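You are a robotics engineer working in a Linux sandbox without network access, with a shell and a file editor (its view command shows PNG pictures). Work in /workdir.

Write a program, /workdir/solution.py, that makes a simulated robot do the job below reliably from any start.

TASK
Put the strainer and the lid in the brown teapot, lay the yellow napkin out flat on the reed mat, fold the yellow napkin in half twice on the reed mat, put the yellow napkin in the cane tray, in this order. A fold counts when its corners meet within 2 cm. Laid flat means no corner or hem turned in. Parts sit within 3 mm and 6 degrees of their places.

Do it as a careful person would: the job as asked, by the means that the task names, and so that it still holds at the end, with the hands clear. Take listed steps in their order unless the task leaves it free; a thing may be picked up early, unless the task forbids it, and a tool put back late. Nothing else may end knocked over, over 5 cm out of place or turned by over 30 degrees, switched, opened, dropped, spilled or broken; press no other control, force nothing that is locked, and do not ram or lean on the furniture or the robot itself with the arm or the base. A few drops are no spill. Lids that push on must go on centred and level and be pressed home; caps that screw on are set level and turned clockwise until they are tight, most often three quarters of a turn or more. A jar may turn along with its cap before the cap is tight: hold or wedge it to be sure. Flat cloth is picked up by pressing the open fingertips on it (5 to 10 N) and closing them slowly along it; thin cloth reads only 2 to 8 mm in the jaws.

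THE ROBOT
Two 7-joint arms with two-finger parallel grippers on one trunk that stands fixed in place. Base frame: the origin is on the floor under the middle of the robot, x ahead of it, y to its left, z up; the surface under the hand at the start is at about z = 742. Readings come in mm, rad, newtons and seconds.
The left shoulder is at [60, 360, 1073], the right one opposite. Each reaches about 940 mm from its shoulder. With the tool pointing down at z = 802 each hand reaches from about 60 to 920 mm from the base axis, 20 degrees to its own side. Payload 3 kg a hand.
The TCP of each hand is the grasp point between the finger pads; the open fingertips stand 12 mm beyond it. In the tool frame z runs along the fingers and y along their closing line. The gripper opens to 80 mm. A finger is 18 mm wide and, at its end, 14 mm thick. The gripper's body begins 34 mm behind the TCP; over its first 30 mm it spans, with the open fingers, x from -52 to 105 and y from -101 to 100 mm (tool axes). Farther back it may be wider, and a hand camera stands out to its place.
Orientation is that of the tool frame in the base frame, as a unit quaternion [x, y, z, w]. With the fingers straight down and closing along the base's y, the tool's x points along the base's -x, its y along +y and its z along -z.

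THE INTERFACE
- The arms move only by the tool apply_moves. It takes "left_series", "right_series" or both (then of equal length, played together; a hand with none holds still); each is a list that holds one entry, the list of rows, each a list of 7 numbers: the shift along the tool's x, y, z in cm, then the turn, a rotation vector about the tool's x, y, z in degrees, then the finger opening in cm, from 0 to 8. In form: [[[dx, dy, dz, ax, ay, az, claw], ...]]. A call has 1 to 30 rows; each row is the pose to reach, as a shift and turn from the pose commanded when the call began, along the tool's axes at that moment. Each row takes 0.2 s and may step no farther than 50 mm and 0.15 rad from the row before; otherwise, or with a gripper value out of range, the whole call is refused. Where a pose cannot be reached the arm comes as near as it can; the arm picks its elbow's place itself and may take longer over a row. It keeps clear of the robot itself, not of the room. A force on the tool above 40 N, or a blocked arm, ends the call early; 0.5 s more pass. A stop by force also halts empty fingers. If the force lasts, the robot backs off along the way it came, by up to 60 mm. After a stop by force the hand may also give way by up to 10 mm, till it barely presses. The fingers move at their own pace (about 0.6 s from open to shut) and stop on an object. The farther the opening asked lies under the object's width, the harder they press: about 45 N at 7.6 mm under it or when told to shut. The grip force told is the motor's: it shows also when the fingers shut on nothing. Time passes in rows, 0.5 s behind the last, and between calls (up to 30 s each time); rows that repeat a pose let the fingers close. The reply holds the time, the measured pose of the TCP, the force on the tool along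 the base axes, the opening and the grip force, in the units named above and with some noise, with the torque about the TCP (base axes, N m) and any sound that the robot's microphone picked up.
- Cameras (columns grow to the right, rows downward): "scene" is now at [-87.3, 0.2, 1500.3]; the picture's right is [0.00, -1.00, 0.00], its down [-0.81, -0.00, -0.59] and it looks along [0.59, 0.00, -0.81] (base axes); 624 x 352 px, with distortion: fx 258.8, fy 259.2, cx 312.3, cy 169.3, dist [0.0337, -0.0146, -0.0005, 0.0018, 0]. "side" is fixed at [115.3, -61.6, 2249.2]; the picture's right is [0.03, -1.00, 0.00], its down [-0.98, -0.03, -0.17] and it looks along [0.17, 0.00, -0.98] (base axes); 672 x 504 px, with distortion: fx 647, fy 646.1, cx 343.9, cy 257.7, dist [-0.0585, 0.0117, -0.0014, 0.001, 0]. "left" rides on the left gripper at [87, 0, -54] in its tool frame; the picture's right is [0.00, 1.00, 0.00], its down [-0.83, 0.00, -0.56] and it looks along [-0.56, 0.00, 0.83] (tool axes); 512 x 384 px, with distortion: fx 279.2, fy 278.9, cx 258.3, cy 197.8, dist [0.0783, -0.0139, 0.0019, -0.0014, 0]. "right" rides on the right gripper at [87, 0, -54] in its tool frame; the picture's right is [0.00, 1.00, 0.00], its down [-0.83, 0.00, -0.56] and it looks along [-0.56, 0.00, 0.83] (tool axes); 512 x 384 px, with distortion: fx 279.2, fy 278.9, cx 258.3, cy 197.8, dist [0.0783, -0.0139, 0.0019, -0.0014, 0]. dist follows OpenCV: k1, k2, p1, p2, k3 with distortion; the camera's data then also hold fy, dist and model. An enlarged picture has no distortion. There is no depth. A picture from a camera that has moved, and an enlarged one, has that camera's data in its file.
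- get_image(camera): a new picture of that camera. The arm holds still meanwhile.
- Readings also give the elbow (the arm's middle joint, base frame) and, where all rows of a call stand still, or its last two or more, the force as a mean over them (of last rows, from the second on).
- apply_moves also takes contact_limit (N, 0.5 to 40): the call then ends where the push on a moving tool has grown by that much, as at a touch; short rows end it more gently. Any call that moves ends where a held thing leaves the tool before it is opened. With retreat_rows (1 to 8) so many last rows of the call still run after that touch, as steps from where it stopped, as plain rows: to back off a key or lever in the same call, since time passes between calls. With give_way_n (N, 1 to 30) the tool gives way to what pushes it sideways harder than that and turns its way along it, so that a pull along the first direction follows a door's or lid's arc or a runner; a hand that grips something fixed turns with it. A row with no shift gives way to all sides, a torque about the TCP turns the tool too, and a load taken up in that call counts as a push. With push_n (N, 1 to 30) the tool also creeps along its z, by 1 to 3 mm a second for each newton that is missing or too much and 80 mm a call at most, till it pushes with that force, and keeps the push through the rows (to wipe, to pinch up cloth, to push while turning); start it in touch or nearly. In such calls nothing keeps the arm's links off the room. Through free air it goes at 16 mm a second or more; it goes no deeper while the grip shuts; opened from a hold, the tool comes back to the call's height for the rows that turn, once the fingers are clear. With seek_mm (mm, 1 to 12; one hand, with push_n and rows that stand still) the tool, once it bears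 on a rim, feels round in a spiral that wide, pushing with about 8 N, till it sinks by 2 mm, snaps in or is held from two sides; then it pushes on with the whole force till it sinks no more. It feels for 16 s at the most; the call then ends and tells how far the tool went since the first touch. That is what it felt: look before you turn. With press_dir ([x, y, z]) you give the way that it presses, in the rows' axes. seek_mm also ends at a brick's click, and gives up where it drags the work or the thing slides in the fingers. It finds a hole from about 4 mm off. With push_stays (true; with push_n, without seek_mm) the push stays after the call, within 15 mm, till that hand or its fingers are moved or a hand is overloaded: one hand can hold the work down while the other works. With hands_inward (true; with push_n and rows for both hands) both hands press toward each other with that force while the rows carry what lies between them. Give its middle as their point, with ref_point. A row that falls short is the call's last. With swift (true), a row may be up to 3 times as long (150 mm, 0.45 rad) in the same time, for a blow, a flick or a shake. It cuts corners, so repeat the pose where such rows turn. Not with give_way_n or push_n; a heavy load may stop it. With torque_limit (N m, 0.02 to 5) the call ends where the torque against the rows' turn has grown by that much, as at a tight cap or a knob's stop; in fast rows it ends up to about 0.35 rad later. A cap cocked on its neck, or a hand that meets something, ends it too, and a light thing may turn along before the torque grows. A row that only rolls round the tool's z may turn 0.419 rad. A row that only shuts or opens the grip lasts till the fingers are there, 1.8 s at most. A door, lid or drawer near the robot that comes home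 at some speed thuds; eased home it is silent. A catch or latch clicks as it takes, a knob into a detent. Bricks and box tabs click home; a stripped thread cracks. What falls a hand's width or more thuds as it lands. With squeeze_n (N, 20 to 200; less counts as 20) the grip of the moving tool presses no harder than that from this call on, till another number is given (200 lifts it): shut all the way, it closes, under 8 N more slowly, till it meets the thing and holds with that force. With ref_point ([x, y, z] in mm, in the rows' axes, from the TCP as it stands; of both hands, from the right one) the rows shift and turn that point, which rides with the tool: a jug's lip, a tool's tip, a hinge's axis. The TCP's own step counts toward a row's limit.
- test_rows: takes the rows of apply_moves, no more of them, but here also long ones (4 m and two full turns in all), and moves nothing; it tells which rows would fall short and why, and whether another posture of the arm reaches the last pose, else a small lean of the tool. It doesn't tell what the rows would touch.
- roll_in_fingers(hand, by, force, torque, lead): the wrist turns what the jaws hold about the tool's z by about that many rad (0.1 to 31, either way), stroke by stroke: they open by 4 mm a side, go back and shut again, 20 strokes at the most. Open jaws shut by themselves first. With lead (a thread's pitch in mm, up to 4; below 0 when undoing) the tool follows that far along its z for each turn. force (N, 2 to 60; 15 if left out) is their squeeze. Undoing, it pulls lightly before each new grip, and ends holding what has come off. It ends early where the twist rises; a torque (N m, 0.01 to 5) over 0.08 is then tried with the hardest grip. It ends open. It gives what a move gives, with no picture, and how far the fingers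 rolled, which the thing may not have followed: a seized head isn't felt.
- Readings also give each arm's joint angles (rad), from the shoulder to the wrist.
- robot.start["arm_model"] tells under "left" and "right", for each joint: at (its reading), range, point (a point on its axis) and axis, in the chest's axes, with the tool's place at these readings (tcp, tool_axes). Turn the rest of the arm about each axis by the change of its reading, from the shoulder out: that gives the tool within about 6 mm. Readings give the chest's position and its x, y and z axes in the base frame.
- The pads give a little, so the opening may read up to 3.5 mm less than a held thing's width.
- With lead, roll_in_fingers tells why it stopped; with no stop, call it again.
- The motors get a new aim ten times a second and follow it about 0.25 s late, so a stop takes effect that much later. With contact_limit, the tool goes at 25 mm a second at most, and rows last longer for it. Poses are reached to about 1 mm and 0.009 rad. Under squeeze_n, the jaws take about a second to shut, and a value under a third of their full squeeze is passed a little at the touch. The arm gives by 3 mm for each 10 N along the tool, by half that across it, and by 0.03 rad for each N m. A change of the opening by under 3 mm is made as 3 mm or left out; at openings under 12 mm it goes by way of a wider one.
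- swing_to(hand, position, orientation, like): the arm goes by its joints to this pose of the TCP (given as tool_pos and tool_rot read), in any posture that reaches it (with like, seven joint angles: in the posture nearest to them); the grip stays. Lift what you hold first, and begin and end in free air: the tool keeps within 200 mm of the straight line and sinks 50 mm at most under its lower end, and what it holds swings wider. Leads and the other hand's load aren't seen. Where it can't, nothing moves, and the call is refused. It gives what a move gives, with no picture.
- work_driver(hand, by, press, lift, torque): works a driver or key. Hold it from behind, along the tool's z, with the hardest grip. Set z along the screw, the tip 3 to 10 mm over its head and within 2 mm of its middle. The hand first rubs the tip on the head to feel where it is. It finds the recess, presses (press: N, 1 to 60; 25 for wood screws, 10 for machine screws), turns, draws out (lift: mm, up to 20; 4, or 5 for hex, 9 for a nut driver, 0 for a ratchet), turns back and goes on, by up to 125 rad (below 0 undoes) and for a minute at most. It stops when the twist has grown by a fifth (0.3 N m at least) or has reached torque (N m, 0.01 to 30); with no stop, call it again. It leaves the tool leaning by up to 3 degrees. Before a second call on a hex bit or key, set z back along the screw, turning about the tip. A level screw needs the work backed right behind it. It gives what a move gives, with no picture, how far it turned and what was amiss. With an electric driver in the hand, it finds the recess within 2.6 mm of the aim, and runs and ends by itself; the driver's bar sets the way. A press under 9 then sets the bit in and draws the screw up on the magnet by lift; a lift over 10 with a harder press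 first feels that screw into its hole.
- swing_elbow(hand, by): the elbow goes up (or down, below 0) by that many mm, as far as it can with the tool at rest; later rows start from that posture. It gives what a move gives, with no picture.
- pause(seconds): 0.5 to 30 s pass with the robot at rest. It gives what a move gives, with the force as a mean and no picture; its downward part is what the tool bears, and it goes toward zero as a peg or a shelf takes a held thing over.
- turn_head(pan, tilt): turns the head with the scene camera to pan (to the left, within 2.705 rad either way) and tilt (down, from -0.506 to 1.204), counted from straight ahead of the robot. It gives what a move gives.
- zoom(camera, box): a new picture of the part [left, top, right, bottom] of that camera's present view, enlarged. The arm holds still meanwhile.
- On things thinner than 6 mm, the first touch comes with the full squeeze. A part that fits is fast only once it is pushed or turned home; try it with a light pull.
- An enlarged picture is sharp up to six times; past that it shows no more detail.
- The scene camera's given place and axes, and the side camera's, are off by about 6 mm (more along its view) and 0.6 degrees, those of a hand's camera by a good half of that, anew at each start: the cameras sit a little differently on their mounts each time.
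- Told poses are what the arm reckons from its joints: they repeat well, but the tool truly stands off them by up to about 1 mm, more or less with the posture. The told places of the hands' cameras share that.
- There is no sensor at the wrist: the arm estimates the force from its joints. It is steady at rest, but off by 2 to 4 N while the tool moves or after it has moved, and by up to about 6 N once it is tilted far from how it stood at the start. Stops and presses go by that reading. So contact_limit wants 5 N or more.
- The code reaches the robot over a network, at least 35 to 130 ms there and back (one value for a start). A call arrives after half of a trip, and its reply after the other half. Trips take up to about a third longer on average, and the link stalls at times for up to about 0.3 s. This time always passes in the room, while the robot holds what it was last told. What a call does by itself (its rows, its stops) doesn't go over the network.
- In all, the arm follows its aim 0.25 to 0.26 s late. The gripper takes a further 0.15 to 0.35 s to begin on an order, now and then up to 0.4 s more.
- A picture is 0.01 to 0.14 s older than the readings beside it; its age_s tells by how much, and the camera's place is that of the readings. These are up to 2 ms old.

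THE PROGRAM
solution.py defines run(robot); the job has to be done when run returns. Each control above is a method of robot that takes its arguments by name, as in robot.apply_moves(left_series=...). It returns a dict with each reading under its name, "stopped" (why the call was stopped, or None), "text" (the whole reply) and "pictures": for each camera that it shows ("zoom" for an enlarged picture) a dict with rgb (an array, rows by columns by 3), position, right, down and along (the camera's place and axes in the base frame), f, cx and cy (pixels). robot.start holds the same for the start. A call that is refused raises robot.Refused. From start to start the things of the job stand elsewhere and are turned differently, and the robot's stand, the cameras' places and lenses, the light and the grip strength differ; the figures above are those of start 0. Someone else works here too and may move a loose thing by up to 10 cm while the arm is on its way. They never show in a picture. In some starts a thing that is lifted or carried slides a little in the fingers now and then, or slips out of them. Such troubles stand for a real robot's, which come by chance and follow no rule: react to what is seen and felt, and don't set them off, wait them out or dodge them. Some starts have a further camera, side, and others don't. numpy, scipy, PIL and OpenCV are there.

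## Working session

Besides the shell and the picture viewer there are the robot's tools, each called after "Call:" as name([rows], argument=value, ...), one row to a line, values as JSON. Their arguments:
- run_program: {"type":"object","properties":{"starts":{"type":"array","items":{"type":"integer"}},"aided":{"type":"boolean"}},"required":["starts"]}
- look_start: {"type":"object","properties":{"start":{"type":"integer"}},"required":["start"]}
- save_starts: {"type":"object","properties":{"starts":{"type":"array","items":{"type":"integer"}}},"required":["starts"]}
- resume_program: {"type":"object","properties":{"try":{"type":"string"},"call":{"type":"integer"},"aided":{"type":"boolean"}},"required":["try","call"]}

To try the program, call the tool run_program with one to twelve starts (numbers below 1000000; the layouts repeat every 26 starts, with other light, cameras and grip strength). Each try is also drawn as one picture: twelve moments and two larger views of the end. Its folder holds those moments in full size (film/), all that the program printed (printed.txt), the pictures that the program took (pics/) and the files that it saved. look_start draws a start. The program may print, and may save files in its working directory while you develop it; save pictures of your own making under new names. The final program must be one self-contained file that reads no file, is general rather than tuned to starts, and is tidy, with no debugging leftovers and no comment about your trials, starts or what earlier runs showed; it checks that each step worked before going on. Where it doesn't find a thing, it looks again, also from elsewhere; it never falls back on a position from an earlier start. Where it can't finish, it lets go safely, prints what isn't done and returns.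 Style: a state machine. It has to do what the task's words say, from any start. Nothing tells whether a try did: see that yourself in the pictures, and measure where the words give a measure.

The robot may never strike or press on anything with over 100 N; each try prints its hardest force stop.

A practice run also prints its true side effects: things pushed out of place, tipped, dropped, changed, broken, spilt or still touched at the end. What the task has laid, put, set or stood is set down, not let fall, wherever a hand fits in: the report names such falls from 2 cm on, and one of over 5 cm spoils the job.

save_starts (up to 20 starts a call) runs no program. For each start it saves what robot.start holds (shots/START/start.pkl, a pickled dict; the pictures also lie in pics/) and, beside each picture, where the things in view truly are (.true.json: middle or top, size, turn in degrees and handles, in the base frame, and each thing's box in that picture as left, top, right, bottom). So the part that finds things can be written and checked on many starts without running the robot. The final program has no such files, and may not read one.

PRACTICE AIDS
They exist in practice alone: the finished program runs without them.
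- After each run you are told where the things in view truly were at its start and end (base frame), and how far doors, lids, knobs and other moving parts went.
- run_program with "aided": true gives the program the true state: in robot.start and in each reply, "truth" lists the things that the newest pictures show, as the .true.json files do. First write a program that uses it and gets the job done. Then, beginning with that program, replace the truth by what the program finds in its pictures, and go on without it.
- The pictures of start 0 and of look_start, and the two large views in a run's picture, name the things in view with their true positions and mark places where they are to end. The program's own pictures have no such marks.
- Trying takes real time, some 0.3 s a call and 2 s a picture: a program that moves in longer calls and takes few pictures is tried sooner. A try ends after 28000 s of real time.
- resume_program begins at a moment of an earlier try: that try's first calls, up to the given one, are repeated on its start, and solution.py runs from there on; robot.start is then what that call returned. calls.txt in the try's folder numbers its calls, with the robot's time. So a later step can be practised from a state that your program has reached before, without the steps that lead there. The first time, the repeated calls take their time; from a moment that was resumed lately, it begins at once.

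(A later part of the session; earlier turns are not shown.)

```bash
cd /workdir; cat dev/p_fold.py dev/p_job.py
```

```text
# ---------------------------------------------------------------- folding and stowing the napkin

# The way of the held edge over the first and the second crease: how far along and how high, in lengths of the flap.
ARCS = (((0.3, 0.45), (0.65, 0.8), (1.0, 1.0), (1.35, 0.78), (1.65, 0.5), (1.88, 0.2)),
        ((0.3, 0.5), (0.65, 0.88), (1.05, 1.1), (1.42, 0.9), (1.72, 0.58), (1.92, 0.25)))
# A fold is made with the hands (the one farther from the robot first) this far in from the sides and tilted by this
# much. Only upright fingers get under two loose layers, so the hand at the first crease makes room.
INSETS = ((14.0, 14.0), (14.0, 10.0))
TILTS = ((0.0, 0.0), (0.0, MOST_TILT))
PAST = (5.0, 6.0)         # mm that the edge is taken past the far end, since the flap draws back
# An edge of one, two or four layers is scooped with the outer finger dipped by this many degrees and the fingertips
# aimed this far under the mat's top. This bite of it is taken, while the inner finger creeps inward by this much,
# and it is let go at this height.
Style = namedtuple("Style", "dip firm bite creep height")
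STYLES = (Style(0.5, 3.0, 28.0, 0.0, 4.0), Style(0.7, 3.0, 38.0, 0.0, 6.0), Style(1.5, 5.0, 40.0, 10.0, 9.0))
ROLLED_UP = 6.5           # loose corners that read thicker in the jaws may slip out
BEARING = 18.0            # newtons that a scooping hand may press with; more jams its fingers
# An edge of the napkin: where the hands meet it, the way out from it, and the hands that meet loose corners.
Edge = namedtuple("Edge", "pair outward loose", defaults=((),))
Fold = namedtuple("Fold", "near over far")
STRIP_GAP, PACKET_GAP = 17.0, 23.0  # how far apart corners may look; in a picture the tips look a little wider apart
# The packet is towed over the rim with its end trailing: how far from its goal the fingers are, how high and how fast.
TOW = ((165, 88, 20), (75, 87, 18), (42, 56, 15), (15, 28, 15), (0, 9, 8))


def corners_of(middle, angle, length, width):
    """A rectangle whose long side has this heading: near right, far right, far left and near left."""
    forward = along((angle + 90) % 180 - 90)
    return middle + np.array([[-1, -1], [1, -1], [1, 1], [-1, 1]]) @ np.array([length * forward, width * across(forward)]) / 2


class EdgeWork(ClothWork):
    """Taking up an edge with all its layers, and laying it down."""

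    @property
    def style(self):
        """The style for the layers that there are: deeper after a miss, and with less cloth after corners rolled up."""
        style, misses = STYLES[len(self.creases)], min(self.setbacks["missed"], 2)
        return style._replace(dip=style.dip + 0.4 * misses, firm=style.firm + 0.7 * misses,
                              bite=style.bite + 3 * misses - 5 * (self.setbacks["rolled up"] % 2))

    def edge_stops(self, edge, dip, steps):
        """A step tells how far inside the edge the inner finger stands, the opening, the height and the pace."""
        pair = edge.pair._replace(dip=-dip * np.sign(edge.outward @ along(edge.pair.angle - 90)))
        return [self.pair_stop(moved(pair, (claw / 2 - inside) * edge.outward), above, claw, step) for inside, claw, above, step in steps]

    def approach_edge(self, edge):
        return self.pair_approach(moved(edge.pair, (4 - self.style.bite / 2) * edge.outward), self.style.bite + 8)

    def take_edge(self, edge, hands):
        """The inner finger pins the edge while the outer one scoops it up. If a layer is missed, the edge is put back."""
        arms, (dip, firm, bite, creep, _) = self.arms, self.style
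        closing = self.edge_stops(edge, dip, [(bite + creep * shut, (bite + 8) * (1 - shut), -firm, 3)
                                              for shut in (*np.linspace(0, 1, 12), 1)])
        rising = self.edge_stops(edge, dip, [(bite + creep, 0, 5, 3), (bite + max(creep, 8), 0, 22, 8)])
        if not arms.move(self.joined(self.approach_edge(edge)[hands != HANDS:] + closing[:1], hands), rest=1):
            self.setbacks["blocked"] += 1
            return False
        if not self.scoop(self.joined(closing, hands)):
            self.setbacks["jammed"] += 1
            arms.move({hand: [To(claw=bite + 8), To()] for hand in hands})
            return False
        missed = any(self.layer_left(edge, hand) for hand in edge.loose)
        if not missed:
            self.lift(self.joined(rising, hands), rest=1)
            missed = any(arms.opening(hand) < 0.8 for hand in hands)
        if missed or self.setbacks["rolled up"] < 2 and any(arms.opening(hand) > ROLLED_UP for hand in edge.loose):
            self.lay_edge(edge, hands)
            self.put_down(hands)
            self.setbacks["missed" if missed else "rolled up"] += 1
            return False
        return True

    def scoop(self, ways):
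        """Closes the fingers along these ways, raised where a hand presses too hard. False if they jam."""
        most = BEARING * 0.75 ** min(self.setbacks["jammed"], 3)
        eased = {hand: UP * np.clip((self.arms.force(hand)[2] - most) / 4, 0, 3) for hand in ways}
        ways = {hand: [stop._replace(position=stop.position + eased[hand]) for stop in way] for hand, way in ways.items()}
        if self.arms.move(ways, lead=True):
            return True
        return "force" not in (self.arms.reading["stopped"] or "") and self.arms.move({hand: way[-2:] for hand, way in ways.items()})

    def layer_left(self, edge, hand):
        """True if cloth still lies where the outer finger of this hand has swept over the edge."""
        view, sideways = self.eyes.view(hand), along(edge.pair.angle)
        probes = [at(edge.pair.middle + (SIDE[hand] * edge.pair.span / 2 + aside) * sideways - inside * edge.outward, MAT_Z + 1)
                  for inside in np.linspace(3, self.style.bite - 23, 3) for aside in (-4, 0, 4)]
        columns, rows = np.clip(view.pixels(probes), 0, view.size - 1).astype(int).T
        return np.sum(tint(view.rgb[rows, columns])[:, 1] > 0.45) > 2

    def laying_stops(self, edge):
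        """The stops for letting go with the inner finger at rest, and for stroking the edge flat while that finger pins it."""
        bite, height = self.style.bite, self.style.height
        opening = [(bite, claw, height, 5) for claw in (0, 8, 16, 24, 24)]
        back = [(bite, 24, 50, 14), (66, 4, 50, 35), (66, 4, 12, 14), (66, 4, height - 7, 3)]
        stroke = [(66, claw, height - 7, 9) for claw in np.linspace(4, 74, 14)] + [(66, 74, 45, 12)]
        return self.edge_stops(edge, -2.2, opening + back), self.edge_stops(edge, -2.2, stroke)

    def lay_edge(self, edge, hands):
        for stops in self.laying_stops(edge):
            self.arms.move(self.joined(stops, hands), lead=True)


class FoldStates(EdgeWork):
    """Each fold takes the near end by its two corners and lays it on the far end."""

    def plan_fold(self, quad, tilt=0.0):
        """The fold of this quad, whose corners are near right, far right, far left and near left."""
        folds, (dip, _, bite, _, height) = len(self.creases), self.style
        insets = np.add(INSETS[folds], (0, 3 * min(self.setbacks["missed"], 2)))
        insets, tilts = np.array([insets, np.maximum(TILTS[folds], tilt)])[:, ::1 if quad[3, 0] > quad[0, 0] else -1]
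        near, far = (Pair((left + right + unit(left - right) * np.diff(insets)) / 2, heading(left - right),
                          dist(left, right) - insets.sum(), tilts, dip) for left, right in (quad[[3, 0]], quad[[2, 1]]))
        forward = unit(far.middle - near.middle)
        far = Pair(far.middle + PAST[folds] * forward, far.angle, near.span, tilts, 2.2)
        first, last = moved(near, bite * forward), moved(far, -bite * forward)
        flap = dist(first.middle, last.middle) / 2
        over = [self.pair_stop(blend(first, last, way / 2), rise * flap, step=22) for way, rise in ARCS[folds]]
        loose = [h for h in HANDS if not folds or SIDE[h] * along(near.angle) @ self.creases[0] <= 0]
        return Fold(Edge(near, -forward, loose), over + [self.pair_stop(last, height + 6, step=10)], Edge(far, forward))

    def awkwardness(self, plan):
        """How near the ends of the fold come to the limits of the arms or to the teapot."""
        cost = 0.0
        for stop in (self.approach_edge(plan.near)[-1], *self.laying_stops(plan.far)[1][-2:]):
            for hand, (position, rotation, *_) in stop.items():
                spare = self.arms.spare(hand, position, rotation)
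                cost += max(40 - spare, 0) + 0.4 * max(spare - 290, 0) + 500 * abs(rotation[2, 1])
                cost += 5 * max(165 - dist(position[:2], self.table.pot), 0)
        return cost / 3

    def places_on_mat(self, half):
        """Middles at which a thing that reaches this far along x and y lies well within the mat."""
        room = np.minimum(MAT_HALF - 10 - np.asarray(half), 70)
        return [self.table.mat + room * (x, y) for x in (-1, 0, 1) for y in (-0.3, 0.4, 1)]

    def can_fold(self, plan):
        return self.possible(self.joined(self.approach_edge(plan.near) + plan.over + self.laying_stops(plan.far)[1][-2:]))

    def fold(self, quad):
        self.count("folding the napkin", 30)
        tilts = np.arange(0, 7, 3) + 5 * min(self.setbacks["blocked"], 2) * len(self.creases)
        plan = next(filter(self.can_fold, (self.plan_fold(quad, tilt) for tilt in tilts)), None)
        if plan is None:
            return self.turn_strip if self.creases else self.draw_near
        if self.take_edge(plan.near, HANDS):
            if self.carry_over(plan.over):
                self.lay_edge(plan.far, HANDS)
                self.napkin_at = (quad.sum(0) + 2 * quad[1:3].sum(0)) / 8
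                self.creases.append(plan.near.outward)
                del self.setbacks["missed"], self.setbacks["rolled up"]
            else:
                self.setbacks["blocked"] += 1
            self.put_down(HANDS)
        return self.check_fold if self.creases else self.spread

    def carry_over(self, stops):
        return self.arms.move(self.joined(stops), rest=1)

    def fold_once(self):
        return self.fold(self.quad)

    def draw_near(self):
        middle, angle = self.quad.mean(0), self.crosswise()
        if not self.slide(middle - 60 * along(angle - 90), angle, self.work_place(58) - middle, 90 - angle):
            return self.lay_again
        return self.spread

    def strip_places(self, middle):
        """How the strip may lie for the second fold, as (heading, middle, fold), the handiest first."""
        options = []
        for goal in (33, 147):
            corners = corners_of(np.zeros(2), goal, NAPKIN, NAPKIN / 2)
            options += [(goal, place, self.plan_fold(place + corners)) for place in self.places_on_mat(corners.max(0))]
        return sorted(options, key=lambda o: self.awkwardness(o[2]) + 0.05 * dist(o[1], middle))

    def turn_strip(self):
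        """Slides the strip round until it points away, as far as the arms need to work side by side at its ends."""
        self.count("turning the napkin", 16)
        middle, _, long = self.napkin.box()
        angle = heading(long) % 180
        for goal, place, plan in self.strip_places(middle):
            if self.can_fold(plan) and self.slide(middle, angle, place - middle, goal - angle):
                self.creases[0] = along(heading(self.creases[0]) + goal - angle)
                return self.check_fold
        return self.start_over

    def fold_again(self):
        return self.fold(self.napkin.lengthwise())

    def lies_folded(self, napkin):
        """True if the outline is the rectangle that the folds so far should leave, and the corners meet."""
        _, short, long = napkin.box()
        size, sides = np.linalg.norm([short, long], axis=1), [napkin.side_toward(crease) for crease in self.creases]
        if np.abs(size - 8 - (NAPKIN / 2, NAPKIN / len(sides))).max() > 19 or napkin.area < 0.85 * size.prod():
            return False
        if len(sides) == 2:
            return size[1] < NAPKIN / 2 + 17 and napkin.gap(*sides, 9) < PACKET_GAP
        quad = napkin.lengthwise()
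        return all(napkin.gap(sides[0], sign * long, 4) < STRIP_GAP for sign in (1, -1)) \
            and max(dist(*quad[[0, 3]]), dist(*quad[1:3])) < NAPKIN / 2 + 10

    def check_fold(self):
        self.napkin = self.see_napkin()
        if not self.lies_folded(self.napkin):
            return self.start_over
        if len(self.creases) == 1:
            return self.fold_again if abs(self.creases[0][1]) > 0.7 else self.turn_strip
        self.done("fold the napkin in half twice")
        self.table.find_tray()
        return self.stow

    def start_over(self):
        """Hangs the napkin by its top layer near the open corner, which undoes the folds."""
        self.count("folding the napkin afresh", 6)
        self.undo("lay the napkin out flat")
        sides = [self.napkin.side_toward(way) for way in (*self.creases, across(self.creases[0]))[:2]]
        corner = self.napkin.nearest(self.napkin.box()[0] - sum(sides) / 2)
        self.held, self.stalls, self.widest, self.misses, self.creases = [], 0, 0.0, 0, []
        del self.setbacks["missed"], self.setbacks["rolled up"]
        for what in ("spreading the napkin", "smoothing the napkin", "drawing the napkin taut"):
            del self.tries[what]
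        self.drag_by(corner + 62 * unit(sides[0]) + 38 * unit(sides[1]), sides[1])
        return self.spread

    def stow(self):
        """Takes the packet by its last crease and tows it, its open end trailing, over the rim into the tray."""
        self.count("stowing the napkin", 10)
        arms, table, hand = self.arms, self.table, "right"
        outward, course = unit(self.napkin.side_toward(self.creases[1])), along(table.tray_yaw - 90)
        spot = self.napkin.nearest(self.napkin.box()[0] + NAPKIN / 4 * outward)
        place = table.tray - 50 * along(table.tray_yaw)
        end, swing = place + 40 * course, wrap(heading(course) - heading(outward))
        yaw = min((heading(outward) + 90, heading(outward) - 90),
                  key=lambda y: max(abs(arms.roll(hand, spot, y)), abs(arms.roll(hand, end, y + swing))))
        edge = Edge(Pair(spot, yaw, 0.0, 0.0), outward)
        arms.travel({hand: self.approach_edge(edge)[0][hand]._replace(position=at(spot, SAFE_HEIGHT)),
                     other(hand): self.eyes.parked(other(hand), spot)})
        if not self.take_edge(edge, [hand]):
            return self.check_fold
        knots = np.array([arms.aim[hand][0][:2], spot + 10 * outward + 30 * course, end - 280 * course, end - 220 * course])
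        way = []
        for share in np.linspace(0, 1, 9)[1:]:
            point = np.array([1, 3, 3, 1]) * share ** np.arange(4) * (1 - share) ** np.arange(3, -1, -1) @ knots
            way.append(self.stop(hand, point, tool(yaw + swing * min(1.4 * share, 1)), 40 + 30 * share, 0, 20))
        way += [self.stop(hand, end - back * course, tool(yaw + swing), above, 0, step) for back, above, step in TOW]
        arrived = arms.move({hand: way})
        self.creases = [along(heading(crease) + yaw_of(arms.aim[hand][1]) - yaw) for crease in self.creases]
        if not arrived:
            self.put_down([hand])
            return self.check_fold
        arms.move({hand: [To(), To(arms.shifted(hand, at(12 * course, 0)), claw=24.0, step=4), To(),
                          To(arms.shifted(hand, at(12 * course, 30)), step=10)]})
        self.napkin_at = place
        return self.check_stowed

    def check_stowed(self):
        self.napkin = self.see_napkin()
        if not (self.lies_folded(self.napkin) and self.table.in_tray(self.napkin.edge, 3).all()):
            return self.start_over
        self.done("put the napkin in the tray")
        return None


# ---------------------------------------------------------------- the job

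class Job(TeapotStates, SpreadStates, FoldStates):
    """Each state is a method that does one step and returns the next state, or None at the end."""

    STEPS = ("put the strainer in the teapot", "put the lid on the teapot", "lay the napkin out flat",
             "fold the napkin in half twice", "put the napkin in the tray")
    PATIENCE = 2000.0  # seconds

    def __init__(self, robot):
        self.arms = Arms(robot)
        self.eyes = Eyes(self.arms)
        self.table = Table(self.arms, self.eyes)
        self.chance = np.random.default_rng(0)
        self.tries, self.steps_done = Counter(), 0
        self.part, self.spot, self.foot, self.hand, self.clutter = STRAINER, None, None, None, {}
        self.napkin, self.napkin_at, self.plan = None, None, None
        self.held, self.stalls, self.widest, self.misses = [], 0, 0.0, 0
        self.quad, self.flaw, self.worst, self.cures = None, None, 0, np.zeros(8, int)
        self.setbacks = Counter()  # what has gone wrong in taking up an edge
        self.creases = []  # for each fold made, the way from the napkin's middle to the crease

    def count(self, what, limit):
        self.tries[what] += 1
        if self.tries[what] > limit or self.arms.reading["t"] > self.PATIENCE:
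            raise Stuck(f"{what} did not work")

    def done(self, step):
        self.steps_done = self.STEPS.index(step) + 1

    def undo(self, step):
        self.steps_done = self.STEPS.index(step)

    def survey(self):
        self.table.find_mat()
        self.table.find_tray()
        return self.find_part

    def withdraw(self):
        """Sets down what a hand may still have and takes both hands away."""
        for hand in HANDS:
            if self.arms.claw[hand] == 0:
                if self.arms.opening(hand) > 0.8:
                    self.arms.move({hand: [To(at(self.arms.aim[hand][0], MAT_Z + 20), step=5)]}, contact_limit=5)
                self.arms.move({hand: [To(claw=80.0), To()]})
        self.arms.travel({hand: self.eyes.parked(hand, (0, 0)) for hand in HANDS})

    def work(self):
        state = self.survey
        try:
            while state:
                state = state()
        except (Stuck, self.arms.robot.Refused) as trouble:
            print(f"Stopped: {trouble}.")
        self.withdraw()
        left = self.STEPS[self.steps_done:]
        print("Not done: " + "; ".join(left) + "." if left else "All steps are done.")


def run(robot):
    Job(robot).work()
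```

```bash
cd /workdir; cat dev/p_shapes.py dev/p_outline.py
```

```text
# ---------------------------------------------------------------- seeing rigid things

# A level edge: points about its middle, their outward normals, and a shade that rises across it.
Shape = namedtuple("Shape", "points normals shade")


def blueness(rgb):
    return (rgb[..., 2] - rgb[..., 0]) / (rgb.mean() + 10)


def brightness(rgb):
    return np.sqrt(rgb.mean(-1) / (rgb.mean() + 10))


def darkness(rgb):
    return -3 * brightness(rgb)


def not_brown(rgb):
    light = np.log(rgb + 8)
    return 2 * (light[..., 1] - light[..., 0])


def circle(radius, shade):
    normals = along(np.arange(0, 360, 4.0)).T
    return Shape(radius * normals, normals, shade)


def rectangle(size, shade):
    normals = along(np.repeat([0, 90, 180, 270], 40)).T
    slide = np.tile(np.linspace(-0.85, 0.85, 40), 4)[:, None] * normals[:, ::-1]
    return Shape((normals + slide) * size / 2, normals, shade)


def turned(shape, yaw):
    rotation = turn(UP, yaw)[:2, :2]
    return Shape(shape.points @ rotation.T, shape.normals @ rotation.T, shape.shade)


def match(plan, shape):
    """For each place in the plan, the share of the shape's edge that is seen when it is put there."""
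    slope = np.array(np.gradient(cv2.GaussianBlur(shape.shade(plan.rgb), (0, 0), 1.0)))
    slope *= cv2.erode(plan.seen.astype(np.uint8), np.ones((5, 5))) / (np.linalg.norm(slope, axis=0) + 0.04)
    cells = np.round(shape.points / plan.scale).astype(int)
    half = np.abs(cells).max()
    kernels = np.zeros((2, 2 * half + 1, 2 * half + 1), np.float32)
    for kernel, part in zip(kernels, shape.normals.T):
        np.add.at(kernel, tuple((cells + half).T), part / len(cells))
    return sum(cv2.filter2D(s, -1, k, borderType=cv2.BORDER_CONSTANT) for s, k in zip(slope, kernels))


def best_place(plan, score):
    return plan.points(np.unravel_index(score.argmax(), score.shape)[::-1]), float(score.max())


def edge_pixels(view, shape, middle, reach):
    """Where the shade rises most within reach of each point of the shape: the pixels and whose they are."""
    steps = np.linspace(-reach, reach, 41)
    probes = middle[:2] + shape.points[:, None] + steps[:, None] * shape.normals[:, None]
    uv = view.pixels(np.dstack([probes, np.full(probes.shape[:2], middle[2])])).astype(np.float32)
    rise = gaussian_filter1d(cv2.remap(shape.shade(view.rgb), uv[..., 0], uv[..., 1], cv2.INTER_LINEAR), 2.0, order=1)
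    rise *= ((uv > 1) & (uv < view.size - 2)).all((1, 2))[:, None]
    top = rise.max(1)
    index = np.flatnonzero((top > 0.3 * np.percentile(top, 85)) & (top > 0) & (np.abs(rise.argmax(1) - 20) < 18))
    weight = np.maximum(rise[index] - 0.7 * top[index, None], 0) * (np.abs(np.arange(41) - rise[index].argmax(1)[:, None]) < 7)
    return (uv[index] * weight[..., None]).sum(1) / weight.sum(1)[:, None], index


def edge_misses(view, pixels, shape, index, middle):
    return ((view.on_plane(pixels, middle[2]) - middle[:2] - shape.points[index]) * shape.normals[index]).sum(1)


def fit_circle(view, shape, middle, give):
    """The circle's middle, its height free by about give mm, and the share of its edge that fits."""
    guess = middle = np.array(middle, float)
    for reach in (5.0, 2.5):
        pixels, index = edge_pixels(view, shape, middle, reach)
        if len(index) < 12:
            return middle, 0.0
        fit = least_squares(lambda m: np.r_[edge_misses(view, pixels, shape, index, m), (m[2] - guess[2]) / give],
                            middle, loss="cauchy", f_scale=0.5)
        middle = fit.x
    return middle, float((np.abs(fit.fun[:-1]) < 0.8).sum() / len(shape.points))


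def find_rectangle(view, shape, near, half, yaws):
    """The middle and yaw of the rectangle, and the share of its edge that is seen."""
    plan = Plan(view, near, half, near[2], 5.0)
    (middle, share), yaw = max(((best_place(plan, match(plan, turned(shape, yaw))), yaw) for yaw in yaws),
                               key=lambda found: found[0][1])
    return at(middle, near[2]), yaw, share


def calibrate(views, shape, middle, yaw):
    """Fits the mat's place and the mounting errors of both hand cameras to the mat's edges in all views."""
    likely = np.r_[np.tile([2.5, 2.5, 4.5, 0.22, 0.22, 0.22], 2), np.full(3 * len(views), 0.6)]

    def mounts(x):
        return {"left": x[3:9], "right": x[9:15]}

    def corrected(x):
        return [view.remounted(mounts(x)[hand] + np.r_[sway, 0, 0, 0])
                for (hand, view), sway in zip(views, x[15:].reshape(-1, 3))]

    def misses(x):
        return np.concatenate([edge_misses(view, pixels, turned(shape, x[2]), index, at(x, middle[2])) / 1.5
                               for view, (pixels, index) in zip(corrected(x), edges) if len(index)])

    x = np.r_[middle[:2], yaw, np.zeros(len(likely))]
    for reach in (22.0, 7.0):
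        edges = [edge_pixels(view, turned(shape, x[2]), at(x, middle[2]), reach) for view in corrected(x)]
        x = least_squares(lambda v: np.r_[np.arctan(misses(v)), v[3:] / likely], x).x
    return x[:2], mounts(x), float(np.mean(np.abs(misses(x)) < 0.7))


# ---------------------------------------------------------------- seeing the napkin

NAPKIN = 290.0
HEM_INSET = 28.0          # mm between a hem and the check line beside it
CHECK = 58.7              # mm from one check line to the next
# Where the edge should be, the way out from there, and by how many mm it falls shorter than a flat edge may.
Flaw = namedtuple("Flaw", "point outward size")


def tint(rgb):
    """Red over green and green over blue, as logarithms: shading drops out of both."""
    light = np.log(rgb + 4)
    return light[..., :2] - light[..., 1:]


def disc(radius):
    return cv2.getStructuringElement(cv2.MORPH_ELLIPSE, (2 * int(radius) + 1,) * 2)


def line_through(points):
    """A point of the line that fits best, and its direction from the first point to the last."""
    middle = points.mean(0)
    direction = np.linalg.svd(points - middle, full_matrices=False)[2][0]
    return middle, direction * np.sign(direction @ (points[-1] - points[0]))


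def crossing(one, other):
    (p, d), (q, e) = one, other
    return p + d * ((q - p) @ across(e)) / (d @ across(e))


class Corner:
    """A tip of the outline with the two stretches of edge that leave it, one point a millimetre."""

    def __init__(self, tip, legs, directions, checked):
        self.tip, self.legs, self.directions, self.checked = tip, legs, directions, checked
        self.inward = unit(directions[0] + directions[1])


class Outline:
    """The napkin in a plan: its edge (one point a millimetre, anticlockwise), check lines and corners."""

    def __init__(self, plan, on_cane):
        self.plan = plan
        red, yellow = np.moveaxis(cv2.GaussianBlur(tint(plan.rgb), (0, 0), 0.7), -1, 0)
        pure = ((yellow > np.where(on_cane, 0.66, 0.56)) & (red > 0.03) & (red < 0.25) & plan.seen).astype(np.uint8)
        pure = cv2.morphologyEx(pure, cv2.MORPH_OPEN, disc(2 / plan.scale))
        cloth = np.where(on_cane, yellow > 0.58, (yellow + 2 * red > 0.55) & (yellow > 0.22))
        cloth &= plan.seen & (cv2.dilate(pure, disc(9 / plan.scale)) > 0)
        cloth = cv2.morphologyEx(cloth.astype(np.uint8), cv2.MORPH_CLOSE, disc(2 / plan.scale))
        rims = cv2.findContours(cloth, cv2.RETR_EXTERNAL, cv2.CHAIN_APPROX_NONE)[0]
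        rim = max(rims, key=cv2.contourArea, default=None)
        self.area = 0.0 if rim is None else cv2.contourArea(rim) * plan.scale ** 2
        self.found = self.area > 3000
        if not self.found:
            return
        self.mask = cv2.drawContours(np.zeros_like(cloth), [rim], -1, 1, -1)
        self.whole = bool(cv2.erode(plan.seen.astype(np.uint8), disc(3), borderValue=0)[self.mask > 0].all())
        self.middle = plan.points(np.argwhere(self.mask)[:, ::-1]).mean(0)
        self.lines = ((red - np.median(red[self.mask > 0])) * cv2.erode(self.mask, disc(2))).astype(np.float32)
        edge = gaussian_filter1d(plan.points(rim[:, 0]), 1.5, axis=0, mode="wrap")
        if cv2.contourArea(edge.astype(np.float32), True) < 0:
            edge = edge[::-1]
        edge = np.r_[edge, edge[:1]]
        walked = np.r_[0, np.cumsum(np.linalg.norm(np.diff(edge, axis=0), axis=1))]
        self.edge = np.stack([np.interp(np.arange(int(walked[-1])), walked, c) for c in edge.T], -1)
        self.corners = self.find_corners()

    def sample(self, image, points):
        uv = self.plan.pixels(points).astype(np.float32).reshape(-1, np.shape(points)[-2], 2)
        return cv2.remap(image, uv[..., 0], uv[..., 1], cv2.INTER_LINEAR).reshape(np.shape(points)[:-1])

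    def bends(self, reach):
        """The turn of the edge at each point, in degrees; positive where it juts out."""
        ahead, behind = np.roll(self.edge, -reach, 0) - self.edge, self.edge - np.roll(self.edge, reach, 0)
        return wrap(np.degrees(np.arctan2(ahead[:, 1], ahead[:, 0]) - np.arctan2(behind[:, 1], behind[:, 0])))

    def line_beside(self, start, direction, inward, length):
        """How plainly a check line runs beside this stretch of edge, as it does beside a hem."""
        steps, depths = np.arange(5.0, length, 2), np.arange(10, 46)
        best, inset = 0.0, 0
        for slant in np.linspace(-0.12, 0.12, 5):
            deep = depths[:, None] + slant * (steps - steps.mean())
            strips = [self.sample(self.lines, start + steps[:, None] * direction + (deep + shift)[..., None] * inward)
                      for shift in (-7, 0, 7)]
            crest = np.percentile(strips[1], 25, axis=1) - np.maximum(*(np.median(s, axis=1) for s in strips[::2]))
            if crest.max() > best:
                best, inset = crest.max(), depths[crest.argmax()]
        return best * np.interp(abs(inset - HEM_INSET), (5, 12), (1, 0))

    def find_corners(self):
        count, sharp, gentle = len(self.edge), self.bends(16), np.abs(self.bends(18))
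        corners = []
        for i in np.flatnonzero((sharp > 45) & (sharp >= maximum_filter1d(sharp, 31, mode="wrap"))):
            legs, lines = [], []
            for sign in (1, -1):
                index = (i + sign * np.arange(min(300, count // 2))) % count
                kink = gentle[index] * (np.arange(len(index)) > 26)
                first = int(np.argmax(kink > 24)) if (kink > 24).any() else len(index) - 1
                legs.append(self.edge[index[:first + int(np.argmax(kink[first:first + 22])) + 1]])
                lines.append(line_through(legs[-1][5:45]))
            directions = [line[1] for line in lines]
            square = abs(directions[0] @ directions[1]) < 0.35
            tip = crossing(*lines) if square else self.edge[i]
            checked = min(self.line_beside(tip, directions[k], directions[1 - k], min(len(legs[k]), 55)) for k in (0, 1))
            corners.append(Corner(tip, legs, directions, checked if square and dist(tip, self.edge[i]) < 10 else 0.0))
        return corners

    def tips(self):
        """The places on the edge where it juts out."""
        bends = self.bends(30)
        return np.flatnonzero((bends > 22) & (bends >= maximum_filter1d(bends, 41, mode="wrap")))

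    def hems(self):
        """For each point of the edge, whether it runs straight with a check line beside it."""
        count, straight = len(self.edge), np.abs(self.bends(24)) < 28
        plain = np.zeros(count, bool)
        for i in np.flatnonzero(straight)[::8]:
            index = np.arange(i - 22, i + 23) % count
            middle, direction = line_through(self.edge[index])
            plain[index] |= self.line_beside(middle - 25 * direction, direction, across(direction), 46) > 0.045
        return plain

    def box(self):
        """The middle of the smallest rectangle round it, and its short and long side as vectors."""
        points = cv2.boxPoints(cv2.minAreaRect(self.edge.astype(np.float32))).astype(float)
        return (points.mean(0), *sorted([points[1] - points[0], points[2] - points[1]], key=np.linalg.norm))

    def quad(self):
        """The four corners that the sides point to, anticlockwise, whatever became of the tips."""
        box = cv2.boxPoints(cv2.minAreaRect(self.edge.astype(np.float32))).astype(float)
        box = box[np.argsort([heading(p - self.middle) for p in box])]
        for _ in range(3):
            sides = []
            for a, b in zip(box, np.roll(box, -1, 0)):
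                direction = unit(b - a)
                share, off = (self.edge - a) @ direction / dist(a, b), (self.edge - a) @ across(direction)
                near = (np.abs(share - 0.5) < 0.33) & (np.abs(off) < 45)
                sides.append(line_through(self.edge[near][np.argsort(share[near])]) if near.sum() > 20 else (a, direction))
            box = np.array([crossing(sides[k - 1], sides[k]) for k in range(4)])
        return box

    def lengthwise(self):
        """Its corners as near right, far right, far left and near left, with a long side leading from the first."""
        quads = [np.roll(self.quad(), k, 0) for k in range(4)]
        quad = max(quads, key=lambda q: (dist(q[0], q[1]) > 0.75 * NAPKIN, q[1, 0] - q[0, 0]))
        tips = [min((c.tip for c in self.corners), key=lambda tip: dist(tip, p), default=p) for p in quad]
        return np.array([tip if dist(tip, p) < 16 else p for tip, p in zip(tips, quad)])

    def hem_course(self, a, b):
        """Where the hem from a to b should run, going by the check line beside it, and by how much the edge falls short."""
        direction, steps, depths = unit(b - a), np.arange(-9.0, dist(a, b) + 9, 3), np.arange(-25.0, 60)
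        probes = a + steps[:, None, None] * direction + depths[:, None] * across(direction)
        lines = median_filter(self.sample(self.lines, probes), (9, 1)) * (np.abs(depths - HEM_INSET) < 19)
        powers, weights = np.vander(steps / NAPKIN - 0.5, 4), lines.max(1).clip(0, 0.08) * 12
        fit = least_squares(lambda c: np.r_[weights * (powers @ c - depths[lines.argmax(1)]), c[:3] / 40],
                            [0, 0, 0, HEM_INSET], loss="cauchy", f_scale=2.0)
        margins = powers @ fit.x - depths[(self.sample(self.mask, probes) | (depths > 58)).argmax(1)]
        inset = np.clip(np.percentile(margins, 75), HEM_INSET - 3, HEM_INSET + 3)
        course = a + steps[:, None] * direction + (powers @ fit.x - inset)[:, None] * across(direction)
        return course, inset - margins * (np.median(weights) > 0.3)

    def flaws(self):
        """What is amiss at each corner (near right, far right, far left, near left) and along the hem after it."""
        quad = self.quad()
        quad = np.roll(quad, -int(np.argmin(quad.sum(1))), 0)
        courses, shortfalls = zip(*(self.hem_course(a, b) for a, b in zip(quad, np.roll(quad, -1, 0))))
        quad = np.array([crossing(line_through(courses[k - 1][-8:]), line_through(courses[k][:8])) for k in range(4)])
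        missing = [max(-cv2.pointPolygonTest(self.edge.astype(np.float32), p.tolist(), True), 0) for p in quad]
        flaws = []
        for k, (corner, course) in enumerate(zip(quad, courses)):
            ends = k, (k + 1) % 4
            clear = np.all([(course - quad[i]) @ unit(quad[j] - quad[i]) > 15 + 1.5 * missing[i] for i, j in (ends, ends[::-1])], 0)
            shortfall = gaussian_filter1d(shortfalls[k], 1.0) * clear
            blunt = self.bends(11)[np.linalg.norm(self.edge - corner, axis=1) < missing[k] + 14].max(initial=0) < 60
            flaws.append(Flaw(corner, unit(corner - self.middle), missing[k] - (8 if blunt else 10)))
            flaws.append(Flaw(course[shortfall.argmax()], -across(unit(course[-1] - course[0])), shortfall.max() - 10))
        return flaws

    def top_hem(self, corner, direction, inward):
        """The top layer's hem that leaves this corner, going by the two check lines beside it, and how unbroken they are."""
        steps, depths, found = np.arange(22.0, 124, 2), np.arange(5.0, 140), []
        for slant in np.linspace(-0.24, 0.24, 17):
            strip = self.sample(self.lines, corner + steps[:, None] * direction + (depths[:, None] + slant * steps)[..., None] * inward)
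            crest = strip - np.minimum(np.roll(strip, 7, 0), np.roll(strip, -7, 0))
            plain = np.percentile(maximum_filter1d(crest, 5, axis=0), 12, axis=1)
            both = np.minimum(plain[:65], maximum_filter1d(plain, 9)[round(CHECK):][:65])
            best = int(np.argmax(both + np.mean(strip[:65], 1)))
            found.append((both[best] + np.mean(strip[best]), both[best], depths[best], slant))
        _, plain, depth, slant = max(found)
        return (corner + (depth - HEM_INSET) * inward, unit(direction + slant * inward)), plain

    def side_toward(self, direction):
        """The side of its box that points most nearly this way, as a vector."""
        return max((sign * side for side in self.box()[1:] for sign in (1, -1)), key=lambda side: unit(side) @ direction)

    def gap(self, first, second, height):
        """How far apart the corners lie where these two sides begin; the top layer stands this high."""
        corner, first, second = self.box()[0] - (first + second) / 2, unit(first), unit(second)
        hems, plain = zip(self.top_hem(corner, first, second), self.top_hem(corner, second, first))
        tips = [self.edge[np.argmin(self.edge @ way)] for way in (first + 0.4 * second, second + 0.4 * first)]
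        tips.append(self.plan.lifted(crossing(*hems), height))
        return max(dist(a, b) for a in tips for b in tips) if min(plain) > 0.045 else np.inf

    def inward(self, tip):
        return unit(self.edge[np.linalg.norm(self.edge - tip, axis=1) < 40].mean(0) - tip)

    def nearest(self, point):
        return self.edge[np.argmin(np.linalg.norm(self.edge - point, axis=1))]
```

```bash
cd /workdir; cat dev/p_eyes.py dev/p_teapot.py
```

```text
# ---------------------------------------------------------------- the table and what stands on it

TABLE_Z, MAT_Z, TRAY_Z, TRAY_RIM_Z = 740.0, 742.0, 745.0, 760.0
MAT_HALF = 220.0
TRAY_SIZE = np.array([360.0, 220.0])
MAT = rectangle(np.full(2, 2 * MAT_HALF), blueness)
TRAY = rectangle(TRAY_SIZE, blueness)

# A round thing shows an edge this high over its foot, and is brown or not at the probe's radius.
Round = namedtuple("Round", "edge height probe brown")
MOUTH = Round(circle(26.2, brightness), 77.0, 30.0, True)
SEATED_LID = Round(circle(30.3, darkness), 9.0, 21.0, True)
KNOB = Round(circle(6.0, not_brown), 33.0, 14.0, True)
# A part is gripped this high over its foot, from this opening to this width; seated, its foot is at this z.
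Part = namedtuple("Part", "name look height grip claw width seat")
STRAINER = Part("strainer", Round(circle(23.0, brightness), 55.0, 26.0, False), 57.0, 53.0, 80.0, 57.8, 780.0)
LID = Part("lid", Round(circle(30.3, not_brown), 9.0, 21.0, True), 33.0, 30.5, 50.0, 17.0, 830.0)


def find_round(view, thing, near, half, floor, apart_from=None, least=0.45):
    """The foot of the round thing within half of near, or None; floor gives the height under a place."""
    plan = Plan(view, near, half + 36, floor(near) + thing.height, max(half / 220, 0.7))
    score = match(plan, thing.edge)
    if apart_from is not None:
        score[np.linalg.norm(plan.grid - apart_from, axis=-1) < 70] = 0
    for _ in range(4):
        spot, matched = best_place(plan, score)
        score[np.linalg.norm(plan.grid - spot, axis=-1) < 15] = 0
        middle, fitted = fit_circle(view, thing.edge, at(spot, floor(spot) + thing.height), 0.1)
        ring = np.c_[middle[:2] + thing.probe * thing.edge.normals, np.full(len(thing.edge.normals), middle[2])]
        uv = np.clip(view.pixels(ring), 0, view.size - 1).astype(int)
        brown = np.percentile(not_brown(view.rgb[uv[:, 1], uv[:, 0]]), 30) < -0.2
        if (matched + fitted) / 2 > least and brown == thing.brown:
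            return middle - thing.height * UP
    return None


class Eyes:
    """Takes the hand cameras over the table and corrects their pictures."""

    SIGHT_LINE = unit([-0.46, 0.0, 0.89])  # in the tool frame, through a part of the picture clear of the fingers

    def __init__(self, arms):
        self.arms = arms
        self.errors = {camera: np.zeros(6) for camera in (*HANDS, "scene")}
        self.gains = {camera: np.ones(3) for camera in self.errors}  # they make the mat look grey
        self.lens, self.mount = {}, {}
        for hand in HANDS:
            position, rotation = arms.pose(hand)
            self.lens[hand] = lens = View(arms.robot.start["pictures"][hand])
            self.mount[hand] = (lens.position - position) @ rotation, lens.axes @ rotation

    def view(self, camera):
        picture = self.arms.call("get_image", camera=camera)["pictures"][camera]
        return View(picture, self.gains[camera]).remounted(self.errors[camera])

    def close_up(self, hand, middle, half):
        """An enlarged view of the square about the middle."""
        position, rotation = self.arms.pose(hand)
        lens = copy.copy(self.lens[hand])
        lens.position, lens.axes = position + rotation @ self.mount[hand][0], self.mount[hand][1] @ rotation.T
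        uv = np.clip(lens.pixels(middle + half * np.array([[1, 1, 0], [1, -1, 0], [-1, 1, 0], [-1, -1, 0]])), 0, lens.size)
        if np.ptp(uv, axis=0).min() < 40:
            return self.view(hand)
        reply = self.arms.call("zoom", camera=hand, box=[int(v) for v in (*uv.min(0), *uv.max(0))])
        return View(reply["pictures"]["zoom"], self.gains[hand]).remounted(self.errors[hand])

    def station(self, hand, target, yaw, distance):
        """The pose from which the camera looks at the target as steeply as the arm allows."""
        hinge = at(-across(along(self.arms.bearing(hand, target))), 0)
        stops = []
        for lean in sorted(range(-24, 49, 3), key=abs):
            rotation = turn(hinge, lean) @ tool(yaw, -27)
            stops.append(To(target - rotation @ (self.mount[hand][0] + distance * self.SIGHT_LINE), rotation, 80.0))
        return min(stops, key=lambda stop: max(abs(self.arms.spare(hand, *stop[:2]) - 125), 110))

    def parked(self, hand, clear_of):
        """A pose on the hand's own side, well away from that place."""
        return To(np.array([600.0, SIDE[hand] * max(440, SIDE[hand] * clear_of[1] + 430), 960.0]), tool(-30 * SIDE[hand]), 80.0)

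    def go_over(self, target, hand=None, yaw=0.0, distance=430.0):
        """Brings a camera over the target and tells whose it is."""
        hand = hand or HANDS[int(target[1] < -30)]
        stop = self.station(hand, target, yaw, distance)
        self.arms.travel({hand: stop, other(hand): self.parked(other(hand), stop.position)})
        return hand


class Stuck(Exception):
    """The job cannot go on."""


class Table:
    """Where the mat, the tray and the teapot are."""

    def __init__(self, arms, eyes):
        self.arms, self.eyes = arms, eyes
        self.mat = self.tray = self.pot = None
        self.tray_yaw = 0.0

    def find_mat(self):
        """Finds the mat, and by its edges and its colour sets the hand cameras right."""
        yaws = range(-12, 13, 3)
        for pan, tilt in ((None, None), (0.0, 0.85), (-0.4, 0.75), (0.4, 0.75)):
            if pan is not None:
                self.arms.travel({h: self.eyes.parked(h, [0, 250 * SIDE[h]]) for h in HANDS})
                self.arms.call("turn_head", pan=pan, tilt=tilt)
            middle, _, share = find_rectangle(self.eyes.view("scene"), MAT, at([650, 0], MAT_Z), np.array([550, 750]), yaws)
            if share < 0.55:
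                continue
            views = [(h, self.eyes.view(self.eyes.go_over(middle, h, yaw)))
                     for h, yaw in (("right", 0), ("right", 90), ("left", -90), ("left", 0))]
            middle, yaw, _ = find_rectangle(views[0][1], MAT, middle, 320, yaws)
            self.mat, errors, share = calibrate(views, MAT, middle, yaw)
            if share > 0.8:
                self.eyes.errors.update(errors)
                for hand, view in views:
                    plan = Plan(view, self.mat, 200, MAT_Z, 4.0)
                    red, yellow = np.median(tint(plan.rgb[plan.seen]), 0)
                    self.eyes.gains[hand] = np.exp([-red, 0.0, yellow])
                return
        raise Stuck("the reed mat was not found")

    def find_tray(self):
        """Finds the cane tray beside the mat, and the teapot by its mouth or by what is in it."""
        for shift, yaw in (((0, -350), 90), ((-30, -350), 0), ((-70, -480), 0)):
            near = at(self.mat + shift, TRAY_RIM_Z)
            view = self.eyes.view(self.eyes.go_over(near, "right", yaw))
            middle, self.tray_yaw, share = find_rectangle(view, TRAY, near, 330, range(-30, 31, 3))
            self.tray = middle[:2]
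            pot = self.pot_in(view, self.tray, 300)
            self.pot = self.pot if pot is None else pot
            if share > 0.4 and self.pot is not None:
                return
        raise Stuck("the cane tray with the teapot was not found")

    def pot_in(self, view, near, half):
        for thing, z in ((STRAINER.look, STRAINER.seat), (MOUTH, TRAY_Z)):
            foot = find_round(view, thing, near, half, lambda _: z)
            if foot is not None:
                return foot[:2]
        return None

    def in_tray(self, points, margin=0.0):
        local = (np.asarray(points)[..., :2] - self.tray) @ turn(UP, self.tray_yaw)[:2, :2]
        return (np.abs(local) < TRAY_SIZE / 2 + margin).all(-1)

    def on_mat(self, points, margin=0.0):
        return (np.abs(np.asarray(points)[..., :2] - self.mat) < MAT_HALF + margin).all(-1)

    def floor(self, spot):
        return MAT_Z if self.on_mat(spot, 8) else TRAY_Z if self.in_tray(spot) else TABLE_Z

    def has_room(self, position, rotation):
        """True if the fingers keep clear of the tray's rim, and the gripper's body of the table and the teapot."""
        if position[2] < TRAY_RIM_Z + FINGERTIP and self.in_tray(position, 22) and not self.in_tray(position, -38):
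            return False
        lowest = position[2] + min(rotation[2] @ (x, y, -34) for x, wide in ((-52, 101), (52, 101), (100, 30)) for y in (-wide, wide))
        x, y, _ = (at(self.pot, position[2] + 34) - position) @ rotation
        return lowest > MAT_Z and np.hypot(max(-52 - x, x - 105, 0), max(abs(y) - 101, 0)) >= np.interp(lowest, (830, 850, 875), (98, 45, 0))

    def places(self, first):
        """Where to look for a thing: where it was last, then all over the table."""
        shifts = ((70, 340), (0, 0), (0, -350), (250, 300), (-100, 430), (250, -100))
        return ([] if first is None else [first[:2]]) + [self.mat + shift for shift in shifts]

    def napkin_in(self, view, near, half, scale=1.0):
        plan = Plan(view, near, half, self.floor(near) + 1, scale)
        return Outline(plan, self.in_tray(plan.grid, 12))


# ---------------------------------------------------------------- the strainer and the lid

class TeapotStates:
    """The left hand fetches a part to the mat, the right hand seats it in the teapot."""

    LOW_CARRY = 16.0

    def find_part(self):
        self.count("finding the " + self.part.name, 10)
        for place in self.table.places(self.spot):
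            view = self.eyes.view(self.eyes.go_over(at(place, MAT_Z)))
            self.spot = find_round(view, self.part.look, place, 330, self.table.floor, self.table.pot)
            if self.spot is not None:
                self.note_clutter(view, place)
                return self.pick_part
        raise Stuck(f"the {self.part.name} was not found standing on the table")

    def note_clutter(self, view, place):
        """Notes what a carried part has to keep clear of, as (point, room, height)."""
        napkin = self.table.napkin_in(view, place, 380, 2.0)
        lid = find_round(view, LID.look, place, 330, self.table.floor, self.table.pot) if self.part is STRAINER else None
        if napkin.found:
            self.napkin_at = napkin.middle
            self.clutter["napkin"] = [(point, 45.0, 65.0) for point in napkin.edge[::15]]
        if lid is not None:
            self.clutter["lid"] = [(lid[:2], 85.0, LID.height)]

    def lift_over(self, points):
        """How high a part has to be carried along these points."""
        heights = [height for things in self.clutter.values() for point, room, height in things
                   if np.linalg.norm(points - point, axis=1).min() < room]
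        return self.LOW_CARRY + max(heights + [TRAY_RIM_Z - TABLE_Z] * int(self.table.in_tray(points, 35).any()), default=0.0)

    def grasp_point(self, spot, rotation):
        return spot + (self.part.grip - 6) * UP - 6 * rotation[:, 2] + 6 * rotation[2, 0] * rotation[:, 0]

    def choose_hand(self):
        """The right hand, held as the teapot needs it, if it reaches the part so; else the left."""
        rotation = self.arms.leaned("right", at(self.table.pot, 840), tool(90))
        if self.arms.spare("right", self.grasp_point(self.spot, rotation), rotation) > 0:
            return "right", rotation
        bearing = self.arms.bearing("left", self.spot)
        options = [tool(bearing)] + [tool(bearing - 180, -tilt) for tilt in range(4, 49, 2)]
        return "left", next((r for r in options if self.arms.spare("left", self.grasp_point(self.spot, r), r) > -6), options[-1])

    def pick_part(self):
        self.count("gripping the " + self.part.name, 14)
        arms, part = self.arms, self.part
        self.hand, rotation = hand, _ = self.choose_hand()
        hover, back = self.grasp_point(self.spot, rotation) - 75 * rotation[:, 2], -rotation[:, 2]
        above = at(hover, max(hover[2], SAFE_HEIGHT))
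        arms.travel({hand: To(above, arms.leaned(hand, above, rotation), part.claw),
                     other(hand): self.eyes.parked(other(hand), self.spot)})
        arms.move({hand: [To(hover, rotation)]}, rest=1)
        seen = self.see_part(hand, 75)
        if seen is None:
            return self.find_part
        moved, self.spot = dist(seen, self.spot), seen
        if moved > 25:
            return self.pick_part
        grasp = self.grasp_point(seen, rotation)
        grasp += at(unit(back[:2]), 0) * np.clip(-arms.spare(hand, grasp, rotation) - 18, 0, 14)
        arms.move({hand: [To(grasp + 30 * back, step=25)]})
        arrived = arms.move({hand: [To(grasp, step=5)]}, contact_limit=7)
        still = self.see_part(hand, 45, least=0.26)
        if arrived and still is not None and dist(still, seen) < 8:
            offset = seen - arms.pose(hand)[0]
            self.foot = offset - rotation[:, 1] * (offset @ rotation[:, 1])
            arms.move({hand: [To(claw=0.0), To()]}, squeeze_n=25)
            if self.holds_part():
                return self.seat_part if hand == "right" else self.set_part_on_mat
        self.let_part_go()
        return self.pick_part

    def on_pot(self, spot):
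        return dist(spot[:2], self.table.pot) < 30

    def see_part(self, hand, half, **options):
        view = self.eyes.close_up(hand, self.spot + self.part.look.height * UP, half)
        if self.on_pot(self.spot):
            return self.lid_on_pot(view)
        return find_round(view, self.part.look, self.spot, half, self.table.floor, self.table.pot, **options)

    def lid_on_pot(self, view):
        """The foot of the lid on the teapot, by its knob or else by its rim."""
        found = (find_round(view, look, self.table.pot, 25, lambda _: LID.seat, least=least) for look, least in ((KNOB, 0.6), (SEATED_LID, 0.35)))
        return next((foot for foot in found if foot is not None), None)

    def holds_part(self):
        return abs(self.arms.opening(self.hand) - self.part.width) < 3

    def let_part_go(self):
        position, rotation = self.arms.aim[self.hand]
        self.arms.move({self.hand: [To(claw=self.part.claw), To(), To(position - 70 * rotation[:, 2], step=25)]}, squeeze_n=200)

    def carry(self, *feet, step=28.0, **options):
        """Takes the part's foot through these points. True if it is still in the fingers."""
        self.arms.move({self.hand: [To(foot - self.foot, step=step) for foot in feet]}, **options)
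        self.spot = self.arms.pose(self.hand)[0] + self.foot
        return self.holds_part()

    def part_slipped(self):
        self.arms.move({self.hand: [To(self.arms.shifted(self.hand, 50 * UP), step=25)]}, squeeze_n=200)
        return self.check_seat if dist(self.spot[:2], self.table.pot) < 90 else self.find_part

    def set_part_on_mat(self):
        """Puts the part down where both hands reach it."""
        def way(goal):
            return np.linspace(start[:2], goal, 25)

        start = self.spot
        goals = [self.table.mat + (x, y) for x in range(-150, 151, 30) for y in range(-60, 151, 30)]
        goal = min(goals, key=lambda g: dist(g, (590, -20)) + 3 * self.lift_over(way(g)) + 30 * self.lift_over(g[None]))
        height = TABLE_Z + self.lift_over(way(goal))
        if not (self.carry(at(start[:2] + 5 * unit(goal - start[:2]), height), step=12)
                and self.carry(at(goal, height), at(goal, MAT_Z + 13))
                and self.carry(at(goal, MAT_Z - 5), step=4, contact_limit=5)):
            return self.part_slipped
        self.let_part_go()
        self.spot = at(goal, MAT_Z)
        return self.pick_part

    def seat_part(self):
        """Carries the part low to the teapot, looks at its mouth, and lowers the part until it bears."""
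        part, table = self.part, self.table
        start, over = self.spot, (825.0 if part is STRAINER else STRAINER.seat + STRAINER.height) + 20
        gate = table.pot + unit(start[:2] - table.pot) * min(210, dist(start[:2], table.pot))
        low = max(TABLE_Z + self.lift_over(np.linspace(start[:2], gate, 25)), start[2] + self.LOW_CARRY)
        if not (self.carry(at(start, low), step=12) and self.carry(at(gate, low), at(gate, over))):
            return self.part_slipped
        for _ in range(2):
            if not self.carry(at(table.pot + (0, 50), over), rest=1):
                return self.part_slipped
            pot = table.pot_in(self.eyes.close_up("right", at(table.pot, over - 22), 60), table.pot, 60)
            if pot is None:
                break
            table.pot = pot
            if not self.carry(at(pot, over - 2), step=20):
                return self.part_slipped
            self.arms.settle("right")
            aim = self.arms.aim["right"][0] + self.foot
            if not self.carry(at(aim, part.seat - 6), step=5, contact_limit=6):
                return self.part_slipped
            if -4 < self.spot[2] - part.seat < (20 if part is STRAINER else 4.5):
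                self.let_part_go()
                return self.check_seat
            if not self.carry(at(aim, over), step=12):
                return self.part_slipped
        return self.put_part_back if self.carry(at(table.pot + (0, 210), over)) else self.part_slipped

    def put_part_back(self):
        following = self.set_part_on_mat()
        self.table.find_tray()
        return following

    def check_seat(self):
        table = self.table
        view = self.eyes.close_up(self.eyes.go_over(at(table.pot, 840), "right", 90, 170), at(table.pot, 840), 70)
        ring = find_round(view, STRAINER.look, table.pot, 70, lambda _: STRAINER.seat)
        if self.part is STRAINER and ring is not None:
            table.pot, self.part = ring[:2], LID
            self.spot = None
            self.clutter.pop("lid", None)
            self.done("put the strainer in the teapot")
            return self.find_part
        lid = self.lid_on_pot(view) if self.part is LID and ring is None else None
        if lid is None:
            return self.find_part
        if dist(lid[:2], table.pot) > 2.6:
            self.spot = lid
            return self.pick_part
        self.done("put the lid on the teapot")
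        return self.spread
```

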